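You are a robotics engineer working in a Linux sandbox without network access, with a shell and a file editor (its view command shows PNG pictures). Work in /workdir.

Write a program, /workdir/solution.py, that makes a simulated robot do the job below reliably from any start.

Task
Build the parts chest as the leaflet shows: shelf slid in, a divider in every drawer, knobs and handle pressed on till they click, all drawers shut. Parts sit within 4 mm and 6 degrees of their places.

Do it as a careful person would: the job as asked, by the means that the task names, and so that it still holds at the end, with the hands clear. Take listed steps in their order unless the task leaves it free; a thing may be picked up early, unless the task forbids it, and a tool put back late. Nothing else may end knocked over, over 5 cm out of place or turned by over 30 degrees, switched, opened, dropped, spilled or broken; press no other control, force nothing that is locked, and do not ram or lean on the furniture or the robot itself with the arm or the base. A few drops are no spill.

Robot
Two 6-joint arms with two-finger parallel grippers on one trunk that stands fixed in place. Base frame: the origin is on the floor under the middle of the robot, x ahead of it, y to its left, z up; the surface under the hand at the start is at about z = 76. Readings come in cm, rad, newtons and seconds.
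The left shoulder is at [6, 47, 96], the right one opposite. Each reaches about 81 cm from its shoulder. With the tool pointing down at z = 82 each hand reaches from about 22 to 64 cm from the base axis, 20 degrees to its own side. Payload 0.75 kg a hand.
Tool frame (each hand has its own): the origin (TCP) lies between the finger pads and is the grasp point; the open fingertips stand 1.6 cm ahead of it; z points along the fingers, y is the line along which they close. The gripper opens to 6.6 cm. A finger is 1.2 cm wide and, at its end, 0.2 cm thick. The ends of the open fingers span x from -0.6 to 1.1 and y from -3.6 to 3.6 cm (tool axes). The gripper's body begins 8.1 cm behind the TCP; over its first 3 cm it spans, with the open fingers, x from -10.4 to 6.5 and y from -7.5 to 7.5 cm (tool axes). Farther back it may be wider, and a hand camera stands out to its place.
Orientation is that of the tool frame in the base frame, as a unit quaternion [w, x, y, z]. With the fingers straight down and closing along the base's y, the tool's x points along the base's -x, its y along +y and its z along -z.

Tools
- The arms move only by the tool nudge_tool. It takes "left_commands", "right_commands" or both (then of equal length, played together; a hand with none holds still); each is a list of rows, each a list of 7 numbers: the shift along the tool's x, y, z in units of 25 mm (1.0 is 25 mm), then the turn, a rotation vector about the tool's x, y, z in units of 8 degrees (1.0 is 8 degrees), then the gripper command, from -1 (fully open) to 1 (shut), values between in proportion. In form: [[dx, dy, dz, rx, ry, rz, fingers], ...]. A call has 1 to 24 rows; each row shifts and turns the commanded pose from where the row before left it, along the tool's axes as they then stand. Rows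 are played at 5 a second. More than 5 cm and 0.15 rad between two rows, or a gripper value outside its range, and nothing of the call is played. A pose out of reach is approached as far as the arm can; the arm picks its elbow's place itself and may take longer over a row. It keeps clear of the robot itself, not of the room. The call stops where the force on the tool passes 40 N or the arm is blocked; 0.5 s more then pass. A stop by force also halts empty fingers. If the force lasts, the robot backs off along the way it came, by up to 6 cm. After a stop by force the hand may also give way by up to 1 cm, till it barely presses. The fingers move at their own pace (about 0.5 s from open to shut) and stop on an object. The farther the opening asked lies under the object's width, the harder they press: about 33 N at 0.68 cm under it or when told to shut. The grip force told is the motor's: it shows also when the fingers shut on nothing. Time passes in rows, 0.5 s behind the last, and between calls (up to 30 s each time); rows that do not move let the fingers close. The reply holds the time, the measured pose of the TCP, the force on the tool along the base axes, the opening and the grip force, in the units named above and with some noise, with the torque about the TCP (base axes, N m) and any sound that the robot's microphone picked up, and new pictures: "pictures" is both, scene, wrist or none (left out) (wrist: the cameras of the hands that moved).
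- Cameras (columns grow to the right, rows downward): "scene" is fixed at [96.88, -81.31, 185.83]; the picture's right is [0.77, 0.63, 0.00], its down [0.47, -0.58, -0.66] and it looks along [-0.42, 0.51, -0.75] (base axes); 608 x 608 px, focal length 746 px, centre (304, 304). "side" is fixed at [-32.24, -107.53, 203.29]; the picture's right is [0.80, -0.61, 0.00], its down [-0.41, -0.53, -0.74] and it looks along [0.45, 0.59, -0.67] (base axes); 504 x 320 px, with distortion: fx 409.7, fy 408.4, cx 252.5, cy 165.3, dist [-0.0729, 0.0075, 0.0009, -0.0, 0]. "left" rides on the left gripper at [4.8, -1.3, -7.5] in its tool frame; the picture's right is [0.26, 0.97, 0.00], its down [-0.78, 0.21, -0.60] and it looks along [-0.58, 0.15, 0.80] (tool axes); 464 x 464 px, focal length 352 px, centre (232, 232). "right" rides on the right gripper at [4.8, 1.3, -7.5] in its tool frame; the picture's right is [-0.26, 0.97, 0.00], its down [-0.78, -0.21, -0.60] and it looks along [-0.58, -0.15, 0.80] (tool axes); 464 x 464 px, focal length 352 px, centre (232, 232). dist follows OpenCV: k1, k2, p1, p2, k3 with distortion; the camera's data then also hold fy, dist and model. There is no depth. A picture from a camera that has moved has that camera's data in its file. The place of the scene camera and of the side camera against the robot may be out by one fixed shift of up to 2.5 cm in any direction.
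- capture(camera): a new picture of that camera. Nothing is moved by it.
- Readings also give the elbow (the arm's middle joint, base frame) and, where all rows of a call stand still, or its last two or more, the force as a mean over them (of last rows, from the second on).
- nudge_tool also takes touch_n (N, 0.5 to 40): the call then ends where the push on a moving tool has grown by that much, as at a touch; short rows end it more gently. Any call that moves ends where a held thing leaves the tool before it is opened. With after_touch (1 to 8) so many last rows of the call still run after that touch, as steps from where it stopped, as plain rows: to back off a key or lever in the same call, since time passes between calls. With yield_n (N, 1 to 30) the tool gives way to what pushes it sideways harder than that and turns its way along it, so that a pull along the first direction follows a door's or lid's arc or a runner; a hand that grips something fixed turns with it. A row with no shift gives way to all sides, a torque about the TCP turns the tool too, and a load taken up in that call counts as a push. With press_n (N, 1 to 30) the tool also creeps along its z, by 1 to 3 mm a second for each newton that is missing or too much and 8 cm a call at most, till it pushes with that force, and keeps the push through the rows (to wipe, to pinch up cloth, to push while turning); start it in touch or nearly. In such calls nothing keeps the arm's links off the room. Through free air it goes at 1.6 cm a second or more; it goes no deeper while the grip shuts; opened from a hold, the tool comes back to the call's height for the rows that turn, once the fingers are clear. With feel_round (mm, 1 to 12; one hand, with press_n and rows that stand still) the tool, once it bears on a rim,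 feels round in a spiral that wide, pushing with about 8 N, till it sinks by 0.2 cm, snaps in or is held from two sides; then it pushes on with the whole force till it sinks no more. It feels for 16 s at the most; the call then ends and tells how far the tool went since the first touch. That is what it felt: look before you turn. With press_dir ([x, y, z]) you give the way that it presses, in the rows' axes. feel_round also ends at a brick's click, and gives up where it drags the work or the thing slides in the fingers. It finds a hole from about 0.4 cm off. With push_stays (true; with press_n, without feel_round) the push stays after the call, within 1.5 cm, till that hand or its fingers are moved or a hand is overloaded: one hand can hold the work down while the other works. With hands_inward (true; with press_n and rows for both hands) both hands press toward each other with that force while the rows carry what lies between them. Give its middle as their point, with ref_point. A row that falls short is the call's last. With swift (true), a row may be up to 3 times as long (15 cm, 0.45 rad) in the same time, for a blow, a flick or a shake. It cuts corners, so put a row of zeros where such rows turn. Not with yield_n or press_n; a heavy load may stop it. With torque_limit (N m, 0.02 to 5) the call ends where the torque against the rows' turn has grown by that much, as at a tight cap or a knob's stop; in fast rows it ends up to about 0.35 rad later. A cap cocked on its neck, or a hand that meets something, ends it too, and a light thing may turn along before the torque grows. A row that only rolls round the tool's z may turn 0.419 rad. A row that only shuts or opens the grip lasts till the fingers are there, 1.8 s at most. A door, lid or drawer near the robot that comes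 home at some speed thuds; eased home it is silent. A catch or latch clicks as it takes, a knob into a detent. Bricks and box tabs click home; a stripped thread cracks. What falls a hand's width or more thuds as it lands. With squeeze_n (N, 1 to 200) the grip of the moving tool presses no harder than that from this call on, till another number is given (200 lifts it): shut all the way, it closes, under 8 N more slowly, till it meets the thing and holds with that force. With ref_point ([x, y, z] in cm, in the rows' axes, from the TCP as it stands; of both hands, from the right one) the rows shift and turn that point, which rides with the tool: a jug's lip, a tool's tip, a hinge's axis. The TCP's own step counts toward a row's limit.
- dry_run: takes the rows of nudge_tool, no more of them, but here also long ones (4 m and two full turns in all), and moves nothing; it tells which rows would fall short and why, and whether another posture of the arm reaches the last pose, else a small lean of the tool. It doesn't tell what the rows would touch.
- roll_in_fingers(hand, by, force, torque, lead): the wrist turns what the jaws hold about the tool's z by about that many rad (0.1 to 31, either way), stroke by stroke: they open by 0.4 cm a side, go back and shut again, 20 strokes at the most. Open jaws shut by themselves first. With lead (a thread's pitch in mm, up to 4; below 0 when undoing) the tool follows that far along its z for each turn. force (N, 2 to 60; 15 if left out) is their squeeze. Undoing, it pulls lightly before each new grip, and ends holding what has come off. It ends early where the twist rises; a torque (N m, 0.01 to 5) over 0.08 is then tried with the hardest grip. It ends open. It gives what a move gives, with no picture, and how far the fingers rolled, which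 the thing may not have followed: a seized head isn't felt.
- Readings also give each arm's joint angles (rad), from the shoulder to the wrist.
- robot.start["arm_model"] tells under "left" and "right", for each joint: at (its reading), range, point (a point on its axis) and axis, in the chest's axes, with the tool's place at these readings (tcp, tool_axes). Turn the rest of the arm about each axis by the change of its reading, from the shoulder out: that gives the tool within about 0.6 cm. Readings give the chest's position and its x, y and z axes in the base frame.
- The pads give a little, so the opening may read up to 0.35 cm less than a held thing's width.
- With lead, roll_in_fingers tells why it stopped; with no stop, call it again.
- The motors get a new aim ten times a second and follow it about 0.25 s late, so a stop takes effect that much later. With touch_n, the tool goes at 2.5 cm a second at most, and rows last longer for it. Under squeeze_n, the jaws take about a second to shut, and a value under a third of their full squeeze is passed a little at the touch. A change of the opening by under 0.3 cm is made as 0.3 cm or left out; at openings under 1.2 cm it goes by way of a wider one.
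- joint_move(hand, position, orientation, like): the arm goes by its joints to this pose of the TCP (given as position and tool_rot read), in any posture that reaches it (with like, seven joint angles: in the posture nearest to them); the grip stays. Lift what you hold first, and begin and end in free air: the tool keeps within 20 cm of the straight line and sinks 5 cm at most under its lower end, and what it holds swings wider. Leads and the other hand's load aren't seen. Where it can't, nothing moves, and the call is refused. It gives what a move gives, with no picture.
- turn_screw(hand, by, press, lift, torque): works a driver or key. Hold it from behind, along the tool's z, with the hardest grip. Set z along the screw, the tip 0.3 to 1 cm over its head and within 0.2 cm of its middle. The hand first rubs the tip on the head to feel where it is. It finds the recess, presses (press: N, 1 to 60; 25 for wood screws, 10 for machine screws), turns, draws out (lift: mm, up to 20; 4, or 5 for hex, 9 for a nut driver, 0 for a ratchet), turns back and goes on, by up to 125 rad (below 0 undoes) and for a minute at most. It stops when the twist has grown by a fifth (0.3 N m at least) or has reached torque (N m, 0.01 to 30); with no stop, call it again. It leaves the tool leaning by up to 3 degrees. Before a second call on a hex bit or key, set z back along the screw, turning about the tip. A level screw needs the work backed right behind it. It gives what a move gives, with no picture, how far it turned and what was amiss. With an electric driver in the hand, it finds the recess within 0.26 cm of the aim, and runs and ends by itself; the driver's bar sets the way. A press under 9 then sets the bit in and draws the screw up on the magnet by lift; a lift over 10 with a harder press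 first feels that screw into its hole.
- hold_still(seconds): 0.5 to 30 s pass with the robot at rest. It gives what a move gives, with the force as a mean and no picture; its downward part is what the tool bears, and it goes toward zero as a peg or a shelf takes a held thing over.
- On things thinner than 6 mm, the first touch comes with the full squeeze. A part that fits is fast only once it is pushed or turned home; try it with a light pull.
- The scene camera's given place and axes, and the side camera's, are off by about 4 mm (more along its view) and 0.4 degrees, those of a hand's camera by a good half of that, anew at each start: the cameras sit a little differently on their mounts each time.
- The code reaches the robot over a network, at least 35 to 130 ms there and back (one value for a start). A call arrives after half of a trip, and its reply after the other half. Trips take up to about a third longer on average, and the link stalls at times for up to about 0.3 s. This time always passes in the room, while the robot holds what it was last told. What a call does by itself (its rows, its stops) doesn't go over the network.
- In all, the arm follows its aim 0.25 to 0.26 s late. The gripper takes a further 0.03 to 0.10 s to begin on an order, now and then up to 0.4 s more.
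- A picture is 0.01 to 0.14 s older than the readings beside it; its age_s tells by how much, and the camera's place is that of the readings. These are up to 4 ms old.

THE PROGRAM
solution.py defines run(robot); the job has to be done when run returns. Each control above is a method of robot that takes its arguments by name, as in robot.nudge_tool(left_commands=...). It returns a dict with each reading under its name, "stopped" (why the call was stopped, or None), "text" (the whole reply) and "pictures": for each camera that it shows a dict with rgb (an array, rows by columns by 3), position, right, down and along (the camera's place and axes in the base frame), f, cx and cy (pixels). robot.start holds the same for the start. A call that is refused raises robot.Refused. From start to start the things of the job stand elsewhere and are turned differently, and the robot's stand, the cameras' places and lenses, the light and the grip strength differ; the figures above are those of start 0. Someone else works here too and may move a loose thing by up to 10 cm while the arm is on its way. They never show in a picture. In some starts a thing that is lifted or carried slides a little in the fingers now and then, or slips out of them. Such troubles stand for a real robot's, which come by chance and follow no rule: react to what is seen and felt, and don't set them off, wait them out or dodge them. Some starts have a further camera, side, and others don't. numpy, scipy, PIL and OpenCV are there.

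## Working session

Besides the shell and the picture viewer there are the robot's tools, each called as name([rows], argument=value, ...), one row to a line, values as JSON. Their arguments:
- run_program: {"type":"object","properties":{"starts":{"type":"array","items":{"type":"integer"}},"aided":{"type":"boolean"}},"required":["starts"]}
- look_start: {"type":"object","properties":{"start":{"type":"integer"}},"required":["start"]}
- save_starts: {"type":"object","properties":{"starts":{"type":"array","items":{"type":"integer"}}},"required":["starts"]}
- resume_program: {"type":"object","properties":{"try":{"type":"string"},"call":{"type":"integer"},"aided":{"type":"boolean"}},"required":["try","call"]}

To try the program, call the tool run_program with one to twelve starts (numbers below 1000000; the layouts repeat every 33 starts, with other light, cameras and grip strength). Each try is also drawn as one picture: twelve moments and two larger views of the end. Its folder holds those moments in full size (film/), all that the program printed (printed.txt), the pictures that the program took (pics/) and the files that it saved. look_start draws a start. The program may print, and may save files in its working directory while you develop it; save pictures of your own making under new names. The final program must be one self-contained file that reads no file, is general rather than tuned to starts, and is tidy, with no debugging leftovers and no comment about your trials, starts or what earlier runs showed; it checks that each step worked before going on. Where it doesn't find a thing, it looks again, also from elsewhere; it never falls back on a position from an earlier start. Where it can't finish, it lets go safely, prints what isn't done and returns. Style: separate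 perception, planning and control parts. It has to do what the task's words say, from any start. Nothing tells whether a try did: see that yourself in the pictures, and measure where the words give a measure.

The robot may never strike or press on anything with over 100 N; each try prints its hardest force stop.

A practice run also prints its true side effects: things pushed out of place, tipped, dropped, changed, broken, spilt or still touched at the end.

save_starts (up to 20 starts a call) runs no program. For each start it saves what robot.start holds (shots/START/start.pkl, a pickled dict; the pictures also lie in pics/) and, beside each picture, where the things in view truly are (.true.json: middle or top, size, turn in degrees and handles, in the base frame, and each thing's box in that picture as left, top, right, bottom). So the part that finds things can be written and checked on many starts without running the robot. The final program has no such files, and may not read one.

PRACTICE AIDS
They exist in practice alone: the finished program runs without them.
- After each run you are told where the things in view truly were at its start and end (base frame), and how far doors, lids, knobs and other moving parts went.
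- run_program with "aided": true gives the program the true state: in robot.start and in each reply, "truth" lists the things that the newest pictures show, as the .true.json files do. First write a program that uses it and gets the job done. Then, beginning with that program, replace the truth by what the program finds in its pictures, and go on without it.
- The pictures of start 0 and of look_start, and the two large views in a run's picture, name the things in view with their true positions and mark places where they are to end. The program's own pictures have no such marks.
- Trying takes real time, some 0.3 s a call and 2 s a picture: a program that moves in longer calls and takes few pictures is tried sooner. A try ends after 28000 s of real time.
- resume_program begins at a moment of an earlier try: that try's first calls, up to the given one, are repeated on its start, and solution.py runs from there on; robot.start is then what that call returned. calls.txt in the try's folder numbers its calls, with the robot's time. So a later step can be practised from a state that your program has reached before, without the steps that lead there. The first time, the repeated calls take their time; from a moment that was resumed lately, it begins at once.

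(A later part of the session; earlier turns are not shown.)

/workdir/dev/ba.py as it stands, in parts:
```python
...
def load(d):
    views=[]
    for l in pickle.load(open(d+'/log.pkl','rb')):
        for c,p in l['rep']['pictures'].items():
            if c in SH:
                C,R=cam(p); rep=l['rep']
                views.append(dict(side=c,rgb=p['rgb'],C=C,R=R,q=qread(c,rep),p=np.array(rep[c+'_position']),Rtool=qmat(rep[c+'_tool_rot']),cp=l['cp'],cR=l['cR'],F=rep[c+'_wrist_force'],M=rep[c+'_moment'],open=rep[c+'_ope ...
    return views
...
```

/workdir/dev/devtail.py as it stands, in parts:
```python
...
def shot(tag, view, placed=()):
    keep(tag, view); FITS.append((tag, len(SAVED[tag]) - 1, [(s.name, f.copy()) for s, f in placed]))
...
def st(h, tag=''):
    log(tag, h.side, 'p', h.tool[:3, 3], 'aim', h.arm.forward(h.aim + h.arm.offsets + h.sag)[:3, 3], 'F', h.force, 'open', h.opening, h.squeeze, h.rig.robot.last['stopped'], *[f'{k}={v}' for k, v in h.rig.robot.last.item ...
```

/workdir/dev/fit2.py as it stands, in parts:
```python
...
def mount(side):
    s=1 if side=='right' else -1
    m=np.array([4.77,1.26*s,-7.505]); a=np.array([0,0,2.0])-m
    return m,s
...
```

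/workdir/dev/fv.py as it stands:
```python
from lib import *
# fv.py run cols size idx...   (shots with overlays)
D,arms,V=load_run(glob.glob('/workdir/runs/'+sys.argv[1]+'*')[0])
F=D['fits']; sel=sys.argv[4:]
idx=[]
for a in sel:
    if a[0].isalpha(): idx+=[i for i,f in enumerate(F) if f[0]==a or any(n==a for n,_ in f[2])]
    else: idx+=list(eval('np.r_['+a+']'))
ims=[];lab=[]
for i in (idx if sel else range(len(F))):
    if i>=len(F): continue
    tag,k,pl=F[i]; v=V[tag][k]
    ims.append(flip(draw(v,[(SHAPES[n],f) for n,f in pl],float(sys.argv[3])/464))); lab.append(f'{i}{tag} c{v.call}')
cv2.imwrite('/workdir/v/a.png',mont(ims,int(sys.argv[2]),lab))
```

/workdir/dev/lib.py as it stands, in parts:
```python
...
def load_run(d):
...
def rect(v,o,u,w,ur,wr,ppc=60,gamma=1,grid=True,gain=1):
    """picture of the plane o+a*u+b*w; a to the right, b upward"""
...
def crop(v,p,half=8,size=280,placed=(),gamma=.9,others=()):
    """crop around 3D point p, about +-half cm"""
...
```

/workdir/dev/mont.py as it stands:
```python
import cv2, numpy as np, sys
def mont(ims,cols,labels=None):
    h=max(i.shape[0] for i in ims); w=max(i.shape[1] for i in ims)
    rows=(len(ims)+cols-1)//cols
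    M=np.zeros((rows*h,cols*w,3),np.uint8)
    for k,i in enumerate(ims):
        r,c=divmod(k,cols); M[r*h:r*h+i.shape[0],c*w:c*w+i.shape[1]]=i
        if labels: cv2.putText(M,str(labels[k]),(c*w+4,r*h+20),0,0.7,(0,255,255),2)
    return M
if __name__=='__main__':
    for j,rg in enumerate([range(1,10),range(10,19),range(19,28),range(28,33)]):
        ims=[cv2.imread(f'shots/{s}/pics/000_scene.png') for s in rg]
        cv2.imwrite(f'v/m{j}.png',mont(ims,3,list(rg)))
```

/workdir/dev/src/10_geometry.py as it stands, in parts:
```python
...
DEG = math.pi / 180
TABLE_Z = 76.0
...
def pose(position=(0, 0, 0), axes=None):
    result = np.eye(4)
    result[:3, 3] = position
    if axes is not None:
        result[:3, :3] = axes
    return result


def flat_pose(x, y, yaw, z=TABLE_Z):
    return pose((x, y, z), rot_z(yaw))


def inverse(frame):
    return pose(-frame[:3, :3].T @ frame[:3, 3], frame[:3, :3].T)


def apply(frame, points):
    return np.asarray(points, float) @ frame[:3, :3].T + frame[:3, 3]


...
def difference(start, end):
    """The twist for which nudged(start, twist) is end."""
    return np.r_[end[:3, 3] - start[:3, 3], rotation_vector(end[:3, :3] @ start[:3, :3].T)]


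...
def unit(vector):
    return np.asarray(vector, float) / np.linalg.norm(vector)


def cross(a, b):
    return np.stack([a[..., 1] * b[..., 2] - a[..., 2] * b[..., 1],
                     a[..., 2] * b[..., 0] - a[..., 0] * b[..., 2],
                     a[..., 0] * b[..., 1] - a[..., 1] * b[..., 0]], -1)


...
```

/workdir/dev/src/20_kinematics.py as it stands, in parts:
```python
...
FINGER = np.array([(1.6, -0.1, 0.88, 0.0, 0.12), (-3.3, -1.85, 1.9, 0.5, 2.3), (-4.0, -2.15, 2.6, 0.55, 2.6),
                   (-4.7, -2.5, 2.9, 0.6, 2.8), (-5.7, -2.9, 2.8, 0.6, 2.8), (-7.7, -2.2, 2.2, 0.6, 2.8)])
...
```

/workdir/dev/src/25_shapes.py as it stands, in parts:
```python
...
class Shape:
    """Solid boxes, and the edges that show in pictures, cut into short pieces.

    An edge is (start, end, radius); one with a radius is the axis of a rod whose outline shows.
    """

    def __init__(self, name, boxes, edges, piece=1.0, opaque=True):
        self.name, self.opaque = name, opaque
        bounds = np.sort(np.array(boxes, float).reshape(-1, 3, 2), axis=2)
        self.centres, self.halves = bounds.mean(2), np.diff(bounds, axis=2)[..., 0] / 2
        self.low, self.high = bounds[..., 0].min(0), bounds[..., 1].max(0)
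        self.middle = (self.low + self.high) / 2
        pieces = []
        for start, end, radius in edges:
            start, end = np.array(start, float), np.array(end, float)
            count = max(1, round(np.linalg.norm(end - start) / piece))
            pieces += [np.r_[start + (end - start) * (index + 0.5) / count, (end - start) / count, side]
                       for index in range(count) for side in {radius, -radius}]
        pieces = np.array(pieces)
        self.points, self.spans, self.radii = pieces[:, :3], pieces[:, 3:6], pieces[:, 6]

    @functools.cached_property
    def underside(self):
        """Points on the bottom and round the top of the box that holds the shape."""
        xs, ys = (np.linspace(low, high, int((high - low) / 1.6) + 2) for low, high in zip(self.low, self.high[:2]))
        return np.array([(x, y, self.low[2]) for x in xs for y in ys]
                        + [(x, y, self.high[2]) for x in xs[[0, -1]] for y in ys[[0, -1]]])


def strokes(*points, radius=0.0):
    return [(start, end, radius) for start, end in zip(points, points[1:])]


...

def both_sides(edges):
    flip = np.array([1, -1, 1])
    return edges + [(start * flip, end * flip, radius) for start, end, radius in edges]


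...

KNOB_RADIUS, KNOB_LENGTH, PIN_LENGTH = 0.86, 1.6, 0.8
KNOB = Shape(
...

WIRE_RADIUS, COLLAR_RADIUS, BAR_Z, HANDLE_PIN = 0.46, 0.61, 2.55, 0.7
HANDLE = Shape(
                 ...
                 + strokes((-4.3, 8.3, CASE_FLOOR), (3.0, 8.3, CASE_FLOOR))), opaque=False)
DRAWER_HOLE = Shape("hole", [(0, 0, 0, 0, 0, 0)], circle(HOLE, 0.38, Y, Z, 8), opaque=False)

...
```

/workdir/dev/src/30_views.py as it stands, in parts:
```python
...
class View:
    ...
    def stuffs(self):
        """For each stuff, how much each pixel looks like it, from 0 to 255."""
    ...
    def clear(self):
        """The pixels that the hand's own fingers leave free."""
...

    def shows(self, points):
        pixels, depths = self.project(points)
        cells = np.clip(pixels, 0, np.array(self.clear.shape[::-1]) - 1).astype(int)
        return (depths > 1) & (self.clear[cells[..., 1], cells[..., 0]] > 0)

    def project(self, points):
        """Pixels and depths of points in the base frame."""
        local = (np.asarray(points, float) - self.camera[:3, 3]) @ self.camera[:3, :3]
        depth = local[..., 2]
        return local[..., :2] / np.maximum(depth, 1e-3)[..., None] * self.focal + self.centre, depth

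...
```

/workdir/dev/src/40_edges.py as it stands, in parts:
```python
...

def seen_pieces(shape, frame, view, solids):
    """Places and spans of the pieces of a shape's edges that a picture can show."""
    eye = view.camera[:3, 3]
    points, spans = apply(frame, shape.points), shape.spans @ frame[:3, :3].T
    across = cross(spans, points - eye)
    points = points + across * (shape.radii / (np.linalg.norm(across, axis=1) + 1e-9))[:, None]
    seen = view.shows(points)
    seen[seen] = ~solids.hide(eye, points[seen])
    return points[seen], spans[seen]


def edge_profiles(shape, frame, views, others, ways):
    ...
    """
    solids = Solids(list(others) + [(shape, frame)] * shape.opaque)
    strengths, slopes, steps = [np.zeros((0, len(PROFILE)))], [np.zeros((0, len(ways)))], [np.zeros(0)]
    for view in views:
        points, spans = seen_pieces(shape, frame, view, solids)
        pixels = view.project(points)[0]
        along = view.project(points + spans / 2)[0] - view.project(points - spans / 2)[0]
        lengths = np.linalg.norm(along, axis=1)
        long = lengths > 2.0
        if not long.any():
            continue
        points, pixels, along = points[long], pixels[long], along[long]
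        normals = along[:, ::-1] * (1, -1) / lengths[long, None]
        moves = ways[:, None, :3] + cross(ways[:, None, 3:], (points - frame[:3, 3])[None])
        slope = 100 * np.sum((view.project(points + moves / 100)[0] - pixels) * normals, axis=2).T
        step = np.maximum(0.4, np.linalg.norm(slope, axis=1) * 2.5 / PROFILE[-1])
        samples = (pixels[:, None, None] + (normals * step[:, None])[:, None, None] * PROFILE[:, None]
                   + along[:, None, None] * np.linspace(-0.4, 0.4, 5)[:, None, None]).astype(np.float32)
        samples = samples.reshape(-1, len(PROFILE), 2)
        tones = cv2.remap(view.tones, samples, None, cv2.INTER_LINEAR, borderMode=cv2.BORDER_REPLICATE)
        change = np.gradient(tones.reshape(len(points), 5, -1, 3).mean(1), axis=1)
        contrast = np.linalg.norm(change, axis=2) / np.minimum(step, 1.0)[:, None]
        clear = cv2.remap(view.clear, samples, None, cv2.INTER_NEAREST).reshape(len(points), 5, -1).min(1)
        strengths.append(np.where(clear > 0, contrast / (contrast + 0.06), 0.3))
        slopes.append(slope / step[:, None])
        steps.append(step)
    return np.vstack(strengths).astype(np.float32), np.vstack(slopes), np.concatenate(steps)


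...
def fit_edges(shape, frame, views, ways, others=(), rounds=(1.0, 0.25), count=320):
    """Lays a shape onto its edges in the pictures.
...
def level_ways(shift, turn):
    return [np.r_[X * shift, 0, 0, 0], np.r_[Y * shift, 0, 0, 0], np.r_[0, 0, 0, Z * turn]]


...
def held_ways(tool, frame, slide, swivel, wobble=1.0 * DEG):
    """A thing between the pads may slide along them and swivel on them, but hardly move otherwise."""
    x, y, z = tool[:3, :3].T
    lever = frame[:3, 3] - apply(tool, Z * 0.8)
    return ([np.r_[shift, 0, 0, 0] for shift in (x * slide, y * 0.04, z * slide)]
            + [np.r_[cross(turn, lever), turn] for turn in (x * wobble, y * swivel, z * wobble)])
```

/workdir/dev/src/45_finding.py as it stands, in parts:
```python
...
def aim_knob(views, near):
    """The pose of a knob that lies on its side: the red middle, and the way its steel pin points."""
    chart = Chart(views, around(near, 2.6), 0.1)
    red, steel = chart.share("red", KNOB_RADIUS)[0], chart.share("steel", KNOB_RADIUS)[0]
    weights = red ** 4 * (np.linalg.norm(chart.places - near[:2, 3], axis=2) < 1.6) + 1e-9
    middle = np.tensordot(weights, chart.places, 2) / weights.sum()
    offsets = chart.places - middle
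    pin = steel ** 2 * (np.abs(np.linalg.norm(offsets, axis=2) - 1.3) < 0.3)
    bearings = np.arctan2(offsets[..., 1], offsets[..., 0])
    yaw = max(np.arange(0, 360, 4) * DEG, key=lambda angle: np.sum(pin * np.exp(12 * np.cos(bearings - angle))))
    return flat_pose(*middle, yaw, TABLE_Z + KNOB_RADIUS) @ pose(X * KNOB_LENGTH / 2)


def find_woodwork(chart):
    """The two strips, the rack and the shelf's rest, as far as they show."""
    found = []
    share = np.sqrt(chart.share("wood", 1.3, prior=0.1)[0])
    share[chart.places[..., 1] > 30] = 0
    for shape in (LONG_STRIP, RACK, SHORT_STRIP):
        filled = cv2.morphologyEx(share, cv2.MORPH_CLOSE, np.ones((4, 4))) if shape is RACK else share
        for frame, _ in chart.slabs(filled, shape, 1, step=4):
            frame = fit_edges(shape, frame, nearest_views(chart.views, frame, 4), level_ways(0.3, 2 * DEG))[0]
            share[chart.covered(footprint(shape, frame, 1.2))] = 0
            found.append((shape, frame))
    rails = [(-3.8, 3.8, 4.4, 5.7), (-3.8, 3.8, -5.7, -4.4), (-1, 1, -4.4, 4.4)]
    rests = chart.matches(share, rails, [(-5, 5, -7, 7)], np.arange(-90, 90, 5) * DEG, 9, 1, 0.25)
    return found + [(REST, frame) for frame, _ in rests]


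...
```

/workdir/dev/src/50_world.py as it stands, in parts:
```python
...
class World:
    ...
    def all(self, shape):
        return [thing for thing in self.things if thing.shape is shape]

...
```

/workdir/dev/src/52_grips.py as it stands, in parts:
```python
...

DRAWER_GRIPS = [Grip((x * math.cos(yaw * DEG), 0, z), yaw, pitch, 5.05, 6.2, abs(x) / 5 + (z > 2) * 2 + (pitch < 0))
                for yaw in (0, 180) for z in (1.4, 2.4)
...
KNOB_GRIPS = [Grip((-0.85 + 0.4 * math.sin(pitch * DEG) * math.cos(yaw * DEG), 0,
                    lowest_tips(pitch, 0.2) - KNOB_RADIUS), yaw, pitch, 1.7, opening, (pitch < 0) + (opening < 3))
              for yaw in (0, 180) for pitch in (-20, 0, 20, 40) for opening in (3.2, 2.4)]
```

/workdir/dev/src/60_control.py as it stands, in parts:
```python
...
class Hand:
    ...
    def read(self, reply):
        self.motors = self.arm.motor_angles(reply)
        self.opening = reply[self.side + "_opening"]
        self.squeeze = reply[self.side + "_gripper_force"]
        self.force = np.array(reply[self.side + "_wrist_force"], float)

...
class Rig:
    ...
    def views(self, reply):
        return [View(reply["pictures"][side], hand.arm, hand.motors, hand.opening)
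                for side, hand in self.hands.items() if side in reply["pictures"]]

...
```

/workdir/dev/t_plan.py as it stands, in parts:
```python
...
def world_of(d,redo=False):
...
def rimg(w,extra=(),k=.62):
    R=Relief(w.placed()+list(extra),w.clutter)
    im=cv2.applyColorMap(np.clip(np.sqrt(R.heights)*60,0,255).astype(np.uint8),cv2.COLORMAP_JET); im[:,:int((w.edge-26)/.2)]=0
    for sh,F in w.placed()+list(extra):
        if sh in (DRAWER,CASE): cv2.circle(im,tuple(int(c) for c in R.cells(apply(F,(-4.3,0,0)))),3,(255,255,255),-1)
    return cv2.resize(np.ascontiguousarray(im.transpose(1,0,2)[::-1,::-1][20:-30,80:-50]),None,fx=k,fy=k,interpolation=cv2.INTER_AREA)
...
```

View /workdir/v/a.png

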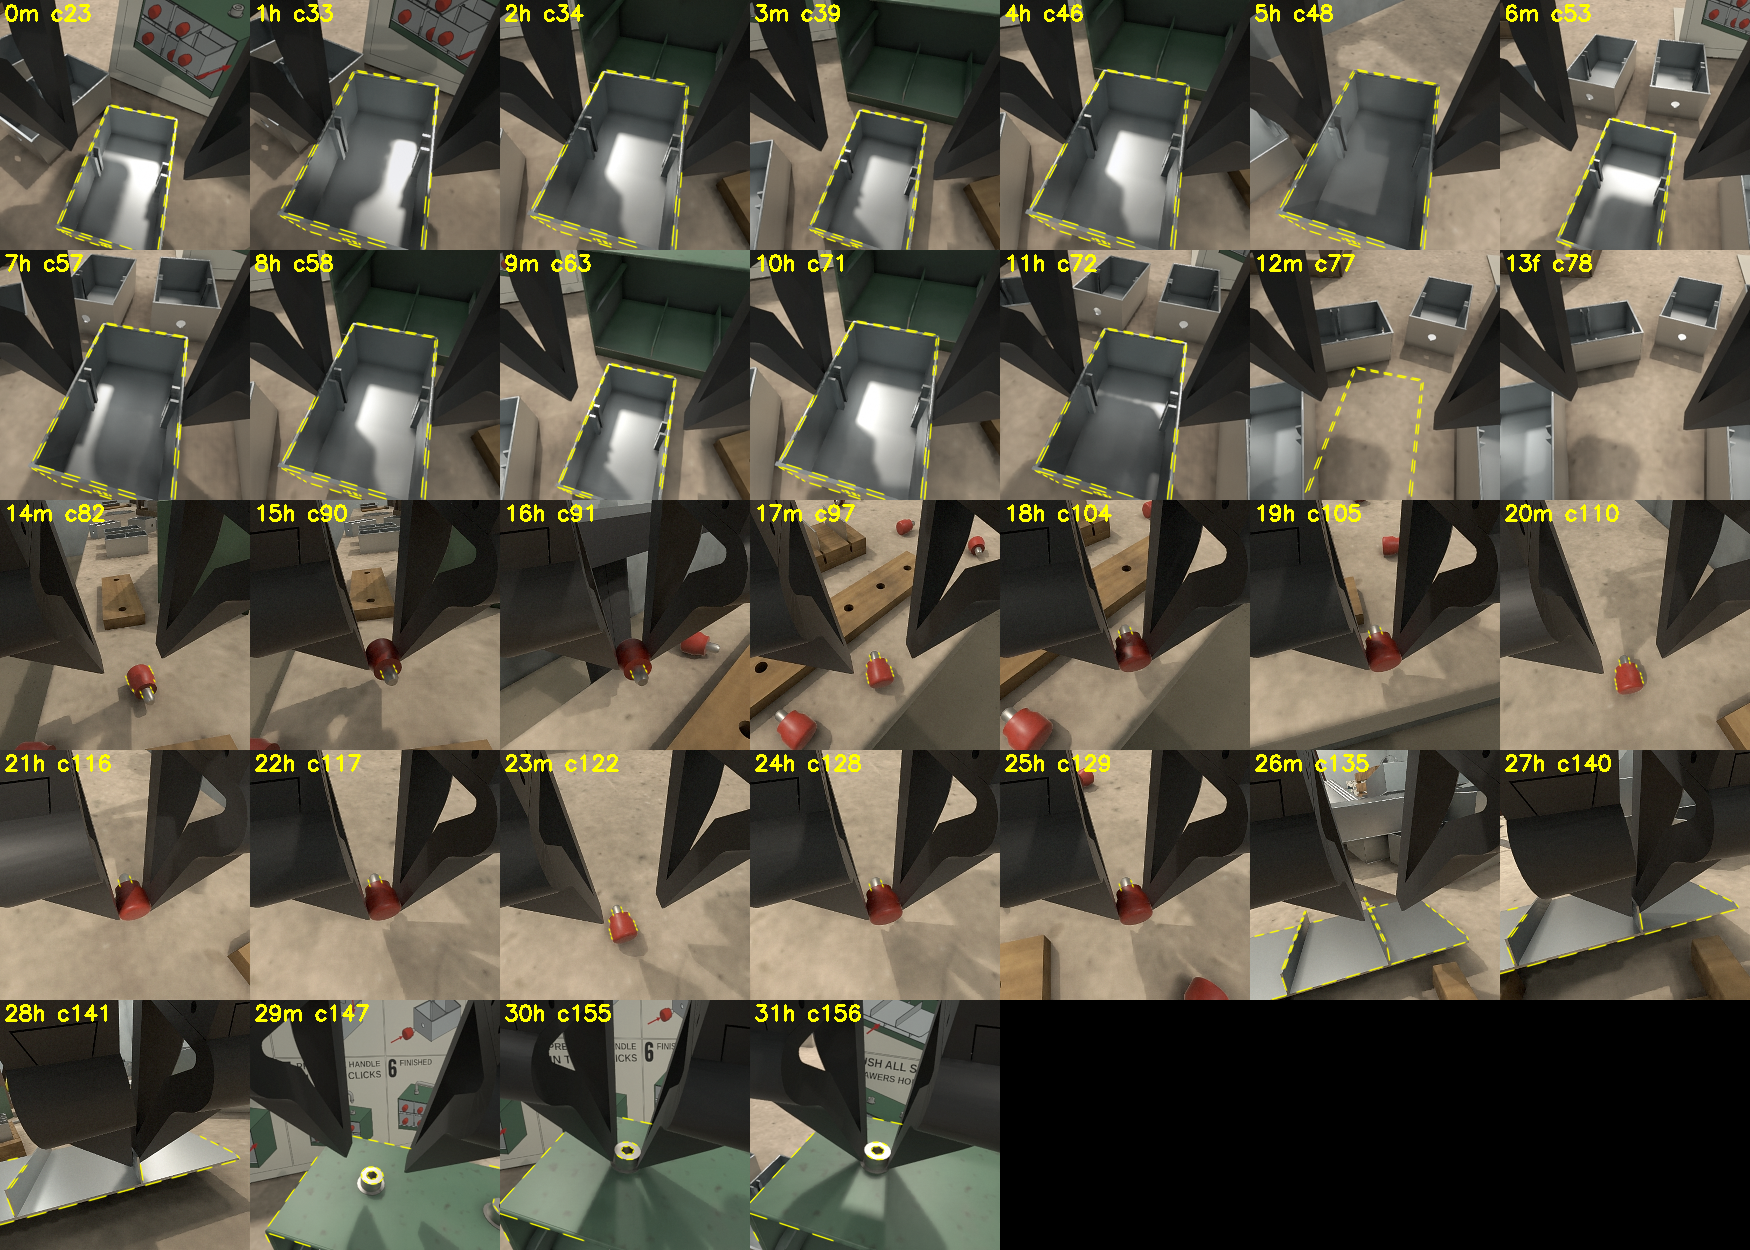

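```bash
cd /workdir/dev; sed -i "s/ for k, v in h.rig.robot.last.items() if k.split('_')\[0\] not in/ for k, v in h.rig.robot.last.items() if 'allow' not in k and k.split('_')[0] not in/" devtail.py; cd ../runs; for s in 0 12 13 14; do echo == $s; grep -E "FAIL|no way|hold (dr|sh|ca)|measure (sh|ca)|MOVE (sh|ca)" 009_start$s/log.txt | python3 -c "
import sys,re
for l in sys.stdin:
    if 'hold drawer' in l:
        v=[abs(float(x)) for x in re.findall(r'-?\d+\.\d*',l.split(']')[1])]
        if max(v[:3])<.2 and max(v[3:])<2: continue
    print(l.strip()[:130])"; done; cat 009_start12/calls.txt | sed -n 68,78p | cut -c1-200
```

```text
== 0
[72] hold drawer [ 0.01 -0.02 -0.57 -0.16 -0.47 -0.13] 0.83 55 5.09
[77] FAIL the drawer is not where it was
[133] MOVE shelf right [-2.6  -2.78  0.59] 0 40 0 [ 55.55 -46.    76.    60.     0.  ]
[135] measure shelf [ 71.59 -25.64  77.07  -9.98  10.89] [-0.01 -0.02  0.05 -0.13  0.63  0.2 ] 0.92 47
[140] hold shelf [-0.   -0.04 -0.   -0.54 -0.99 -0.29] 0.85 20 0.1
[141] hold shelf [-0.05 -0.   -0.02  0.05 -0.05 -0.04] 0.84 20 0.1
[146] MOVE case left [ 0.    4.   10.07] 0 20 0.0 [59.55 18.   76.    0.    0.  ]
[147] measure case [ 54.19   7.23  75.98 -32.39   0.  ] [ 0.06 -0.02  0.    0.    0.    0.64] 0.86 28
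[155] hold case [ 0.08 -0.03 -0.04 -0.12 -0.5  -0.18] 0.75 20 1.36
[156] hold case [-0.09 -0.03  0.02 -0.11  0.25 -0.32] 0.75 20 1.36
== 12
[77] FAIL missed the drawer
== 13
[146] no way to bring the shelf where it is needed
[146] MOVE case right [0.  4.  9.9] 90 0 0.0 [ 49.55 -62.    76.   -90.     0.  ]
[147] measure case [  56.22  -23.01   75.98 -176.92    0.  ] [ 0.04 -0.01  0.    0.    0.   -0.42] 0.9 25
[155] hold case [-0.08 -0.05 -0.01 -0.39  0.4  -0.06] 0.89 17 1.36
[156] hold case [-0.04  0.11 -0.04  0.8   0.31  0.02] 0.94 17 1.36
== 14
[33] hold drawer [ 0.51 -0.04  0.12 -0.22  0.61 -0.33] 0.9 55 5.08
[83] hold drawer [-0.22 -0.11  0.33 -0.65  0.83 -0.92] 0.91 60 5.08
[121] FAIL missed the knob
[148] MOVE shelf right [ 0.   -2.78  0.59] 0 40 0 [ 61.55 -50.    76.    30.     0.  ]
[149] measure shelf [ 68.15 -34.38  77.43 -39.12  13.81] [0.05 0.01 0.11 0.12 0.9  0.16] 0.95 40
[158] hold shelf [-0.01  0.01  0.02  0.31 -0.75  0.28] 0.51 19 0.09
[159] hold shelf [ 0.05  0.01 -0.03  0.05  0.39  0.32] 0.53 19 0.09
[163] MOVE case right [ 0.   -4.   10.07] 60 20 0.0 [  51.55  -62.     76.   -120.      0.  ]
[164] measure case [58.08 -6.74 76.04 -5.4   0.  ] [-0.03 -0.01  0.    0.    0.   -0.22] 0.82 55
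[170] hold case [-0.02 -0.   -0.05 -0.3   1.22 -3.09] 0.84 44 1.3
[171] hold case [-0.05 -0.73 -0.37 -4.22  1.66 -2.9 ] 0.71 45 1.27
68 164.3 s nudge_tool
69 165.3 s nudge_tool
70 166.1 s nudge_tool
71 166.9 s nudge_tool
72 167.8 s nudge_tool
73 169.2 s nudge_tool
74 170.0 s nudge_tool
75 171.0 s nudge_tool
76 171.8 s nudge_tool
77 172.8 s nudge_tool
78 173.8 s nudge_tool
```

```bash
cd /workdir/dev; cat > t.py <<'E'
from lib import *
D,arms,V=load_run('/workdir/runs/009_start0'); F=D['fits']; ims=[]
for i in (14,17,15,18,21):
    tag,k,pl=F[i]; v=V[tag][k]; f=pl[0][1]
    ims.append(crop(v,apply(f,(-.5,0,0)),1.8,340,gamma=.6))
for i in (14,17,20,23):
    tag,k,pl=F[i]; v=V[tag][k]; f=pl[0][1]
# side-on picture of knobs lying about: plane through the axis, square to the line of sight
D,arms,V6=load_run('/workdir/runs/009_start0'); w=pickle.load(open('/workdir/runs/008_start0/world.pkl','rb'))
best=[]
for n,f in w[0]:
    if n!='knob': continue
    for v in V['m']+V['h']+V['tour']:
        c=apply(f,(-.8,0,0)); r=c-v.camera[:3,3]; d=np.linalg.norm(r)
        if v.shows(c) and v.stuffs['red'][tuple(v.project(c)[0][::-1].astype(int).clip(0,463))]>200 and abs(r@f[:3,0])/d<.25: best.append((d,v,f))
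for d,v,f in sorted(best,key=lambda b:b[0])[:5]:
    f=aim_knob([v],f@pose((-.8,0,0))); r=unit(apply(f,(-.8,0,0))-v.camera[:3,3]); print(d)
    ims.append(rect(v,f[:3,3],f[:3,0],unit(np.cross(r,f[:3,0])),(-2.2,1.2),(-1.7,1.7),100,.7))
cv2.imwrite('../v/a.png',mont(ims,5))
E
python3 t.py; grep -B4 -A3 "missed the knob" ../runs/009_start14/log.txt | cut -c1-150
```

```text
14.298996619107488
20.02045441041337
27.965524586533544
28.206641433079
30.551995776988306
[116] MOVE knob left [-0.71  0.   -0.49] 0 20 0.0 [ 59.55  36.    76.86 -30.     0.  ]
[118] measure knob [52.68 26.43 76.86 -3.9   0.  ] [-0.54  1.27  0.    0.    0.   85.98] 0.59 12
[120] at grip [-0.11  0.03 -0.04  0.09 -0.3   0.15]
[121] closed left p [51.92 26.53 78.07] aim [51.96 26.75 77.61] F [-6.5  2.9  2.2] open 2.33 33.4 None left joints allow a turn about the tool's z of=
[121] FAIL missed the knob
[121]  left p [51.92 26.53 78.07] aim [51.96 26.75 77.61] F [-6.5  2.9  2.2] open 2.33 33.4 None left joints allow a turn about the tool's z of=[3.665
[125] MOVE knob right [-1.11  0.   -0.34] 180 40 0.0 [ 37.55 -32.    76.86 120.     0.  ]
[126] measure knob [  40.92  -18.9    76.86 -177.63    0.  ] [-0.38 -0.02  0.    0.    0.    2.37] 0.98 12
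```

View /workdir/v/a.png

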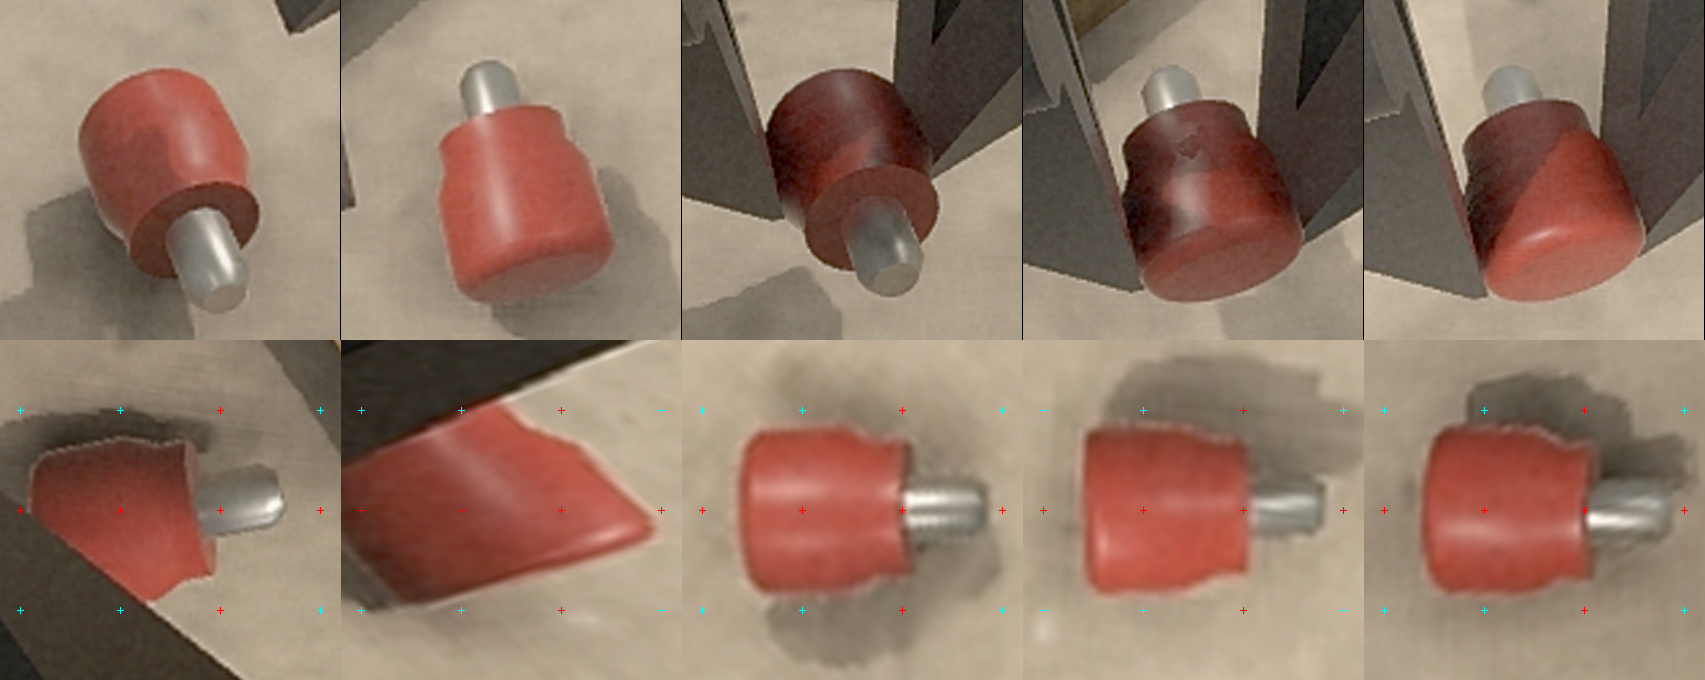

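```bash
cd /workdir/dev
python3 - <<'E'
s=open('src/25_shapes.py').read()
s=s.replace('''    An edge is (start, end, radius); one with a radius is the axis of a rod whose outline shows.
    """

    def __init__(self, name, boxes, edges, piece=1.0, opaque=True):
        self.name, self.opaque = name, opaque
''','''    An edge is (start, end, radius); one with a radius is the axis of a rod whose outline shows.
    A lump is a cloud of points on a round body whose outline shows.
    """

    def __init__(self, name, boxes, edges, piece=1.0, opaque=True, lumps=()):
        self.name, self.opaque, self.lumps = name, opaque, lumps
''').replace("pieces = np.array(pieces)\n","pieces = np.reshape(pieces, (-1, 7))\n")
a=s.index('KNOB_RADIUS, KNOB_LENGTH'); b=s.index('WIRE_RADIUS')
s=s[:a]+'''KNOB_RADIUS, KNOB_LENGTH, PIN_LENGTH = 0.8, 1.6, 0.8
KNOB = Shape(
    "knob", [(-KNOB_LENGTH, 0, -0.8, 0.8, -0.8, 0.8), (0, PIN_LENGTH, -0.3, 0.3, -0.3, 0.3)], [], opaque=False,
    lumps=[lathed((-1.6, 0.66), (-1.53, 0.76), (-1.4, 0.81), (-1.0, 0.82), (-0.55, 0.81), (0, 0.68)),
           lathed((0, 0.31), (0.3, 0.31), (0.6, 0.31), (0.8, 0.18))])

'''+s[b:]
s=s.replace('''def both_sides(''','''def lathed(*profile):
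    return np.array([(x, radius * math.cos(angle), radius * math.sin(angle))
                     for x, radius in profile for angle in np.arange(0, 360, 15) * DEG])


def both_sides(''')
s=s.replace("DRAWER_HOLE = Shape(",'''GROOVE_RIBS = [edge for x in (-0.12, 0.72) for edge in both_sides(strokes((x, 2.4, 3.5), (x, 2.0, 3.5)))]
DRAWER_HOLE = Shape(''') if False else s
open('src/25_shapes.py','w').write(s)

s=open('src/30_views.py').read()
a=s.index('    def shows('); b=s.index('    def project(')
s=s[:a]+'''    def sample(self, image, points):
        cells = np.clip(self.project(points)[0] + 0.5, 0, np.array(image.shape[1::-1]) - 1).astype(int)
        return image[cells[..., 1], cells[..., 0]]

    def shows(self, points):
        return (self.project(points)[1] > 1) & (self.sample(self.clear, points) > 0)

    def shows_in_hand(self, points):
        """Which points lie between the fingers with neither finger before them."""
        local, eye = apply(inverse(self.tool), points), self.arm.mount[:3, 3]
        x, y, z = (local + np.linspace(0.01, 0.6, 25)[:, None, None] * (eye - local)).T
        low, high, inner, _ = (np.interp(-z, -FINGER[:, 0], column) for column in FINGER.T[1:])
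        blocked = (z < 1.7) & (x > low - 0.1) & (x < high + 0.1) & (np.abs(y) > self.opening / 2 + inner - 0.02)
        return (np.abs(local[:, 1]) < self.opening / 2 + 0.3) & (np.abs(local[:, 2]) < 5) & ~blocked.any(1)

'''+s[b:]
open('src/30_views.py','w').write(s)

s=open('src/40_edges.py').read()
s=s.replace('''    seen = view.shows(points)
''','''    if shape.lumps:
        points, spans = lump_outlines([apply(frame, lump) for lump in shape.lumps], view)
    seen = view.shows(points) | view.shows_in_hand(points)
''')
s=s.replace('''def seen_pieces(''','''def lump_outlines(lumps, view):
    """Places and spans of the outlines of round bodies; the nearer ones hide the farther."""
    points, spans, hulls = [], [], []
    for lump in sorted(lumps, key=lambda cloud: np.linalg.norm(cloud.mean(0) - view.camera[:3, 3])):
        pixels = view.project(lump)[0].astype(np.float32)
        order = cv2.convexHull(pixels, returnPoints=False).ravel()
        for first, second in zip(order, np.roll(order, 1)):
            middle = tuple(map(float, (pixels[first] + pixels[second]) / 2))
            if all(cv2.pointPolygonTest(hull, middle, True) < -1 for hull in hulls):
                points.append((lump[first] + lump[second]) / 2)
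                spans.append(lump[second] - lump[first])
        hulls.append(pixels[order])
    return np.array(points), np.array(spans)


def seen_pieces(''')
s=s.replace('''        strengths.append(np.where(clear > 0, contrast''','''        clear[~view.shows(points)] = 1
        strengths.append(np.where(clear > 0, contrast''')
s=s.replace("long = lengths > 2.0","long = lengths > 1.5")
open('src/40_edges.py','w').write(s)

s=open('src/45_finding.py').read()
a=s.index('    yaw = max(np.arange(0, 360, 4)'); b=s.index('def find_woodwork')
s=s[:a]+'''    yaws = np.arange(0, 360, 6) * DEG
    scores = np.array([np.sum(pin * np.exp(12 * np.cos(bearings - yaw) - 12)) for yaw in yaws])
    peaks = np.flatnonzero((scores >= np.roll(scores, 1)) & (scores >= np.roll(scores, -1)))
    fits = [fit_edges(KNOB, flat_pose(*middle, yaws[peak], TABLE_Z + KNOB_RADIUS) @ pose(X * KNOB_LENGTH / 2),
                      views[:2], level_ways(0.12, 7 * DEG), count=160)
            for peak in sorted(peaks, key=lambda index: -scores[index])[:3]]
    return max(fits, key=lambda fit: fit[1])[0]


'''+s[b:]
open('src/45_finding.py','w').write(s)
s=open('src/52_grips.py').read()
s=s.replace("yaw, pitch, 1.7, opening","yaw, pitch, 1.6, opening").replace("yaw, pitch, 5.05, 6.2","yaw, pitch, 5.1, 6.2")
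open('src/52_grips.py','w').write(s)
E
cat > t.py <<'E'
from lib import *
ims=[]
for s in (0,14):
  D,arms,V=load_run(f'/workdir/runs/009_start{s}'); F=D['fits']
  for i,(tag,k,pl) in enumerate(F):
    if not pl or pl[0][0]!='knob': continue
    v=V[tag][k]; f=pl[0][1]
    if tag=='m': g=aim_knob([v],f@pose((-.8,0,0))); g,su,n=fit_edges(KNOB,g,[v],level_ways(.1,3*DEG))
    else: g,su,n=fit_edges(KNOB,f,[v],held_ways(v.tool,f,.25,4*DEG))
    d=difference(np.eye(4),inverse(f)@g); print(s,i,tag,d[:3],(d[3:]/DEG).round(1),round(su,2),n)
    ims.append(crop(v,apply(g,(-.5,0,0)),1.8,210,[(KNOB,g)],gamma=.6))
cv2.imwrite('../v/a.png',mont(ims,8))
E
python3 t.py
```

```text
0 14 m [ 0.26 -0.   -0.06] [ 0.   0.  -0.3] 0.98 46
0 15 h [0.26 0.01 0.  ] [ 0.  -0.7 -0.3] 0.92 58
0 16 h [ 0.21  0.03 -0.06] [ 0.1 -0.  -0. ] 0.96 57
0 17 m [-0.08  0.01 -0.06] [0.  0.  0.3] 0.95 36
0 18 h [-0.14 -0.01  0.1 ] [-0.  -3.9  0.5] 0.96 40
0 19 h [-0.11 -0.03  0.  ] [-0.1 -0.7 -0.7] 0.93 42
0 20 m [-0.04  0.03 -0.06] [0.  0.  1.6] 1.0 36
0 21 h [-0.12 -0.01  0.09] [-0.1 -3.5  0.6] 0.98 41
0 22 h [-0.1  -0.04  0.  ] [ 0.  -0.5 -0.5] 0.92 42
0 23 m [-0.06 -0.03 -0.06] [ 0.   0.  -2.1] 0.98 37
0 24 h [-0.11 -0.03  0.02] [-0.1 -0.6 -0.4] 0.95 43
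0 25 h [-0.12 -0.03  0.04] [-0.1 -1.1 -0.2] 0.97 42
14 18 m [ 0.14  0.01 -0.06] [0.  0.  1.7] 0.99 40
14 19 h [0.36 0.04 0.44] [ 0.  -2.6  0.6] 0.97 48
14 20 h [0.36 0.04 0.44] [ 0.1 -2.4  0.6] 0.97 50
14 21 m [ 0.   -0.13 -0.06] [ 0.   0.  10.5] 0.79 34
14 23 m [ 0.25  0.   -0.06] [ 0.   0.  -0.6] 0.98 57
14 24 h [ 0.45 -0.01 -0.04] [-0.2  2.2  0.4] 0.91 51
14 25 h [ 0.43 -0.03 -0.05] [-0.2  2.4 -0.6] 0.93 51
14 26 m [ 0.22  0.   -0.06] [ 0.   0.  -0.7] 0.97 47
14 27 h [ 0.31 -0.04  0.12] [ 0.  -0.6 -0.8] 0.95 56
14 28 h [ 0.19 -0.02 -0.02] [ 0.1  1.9 -0.3] 0.93 55
```

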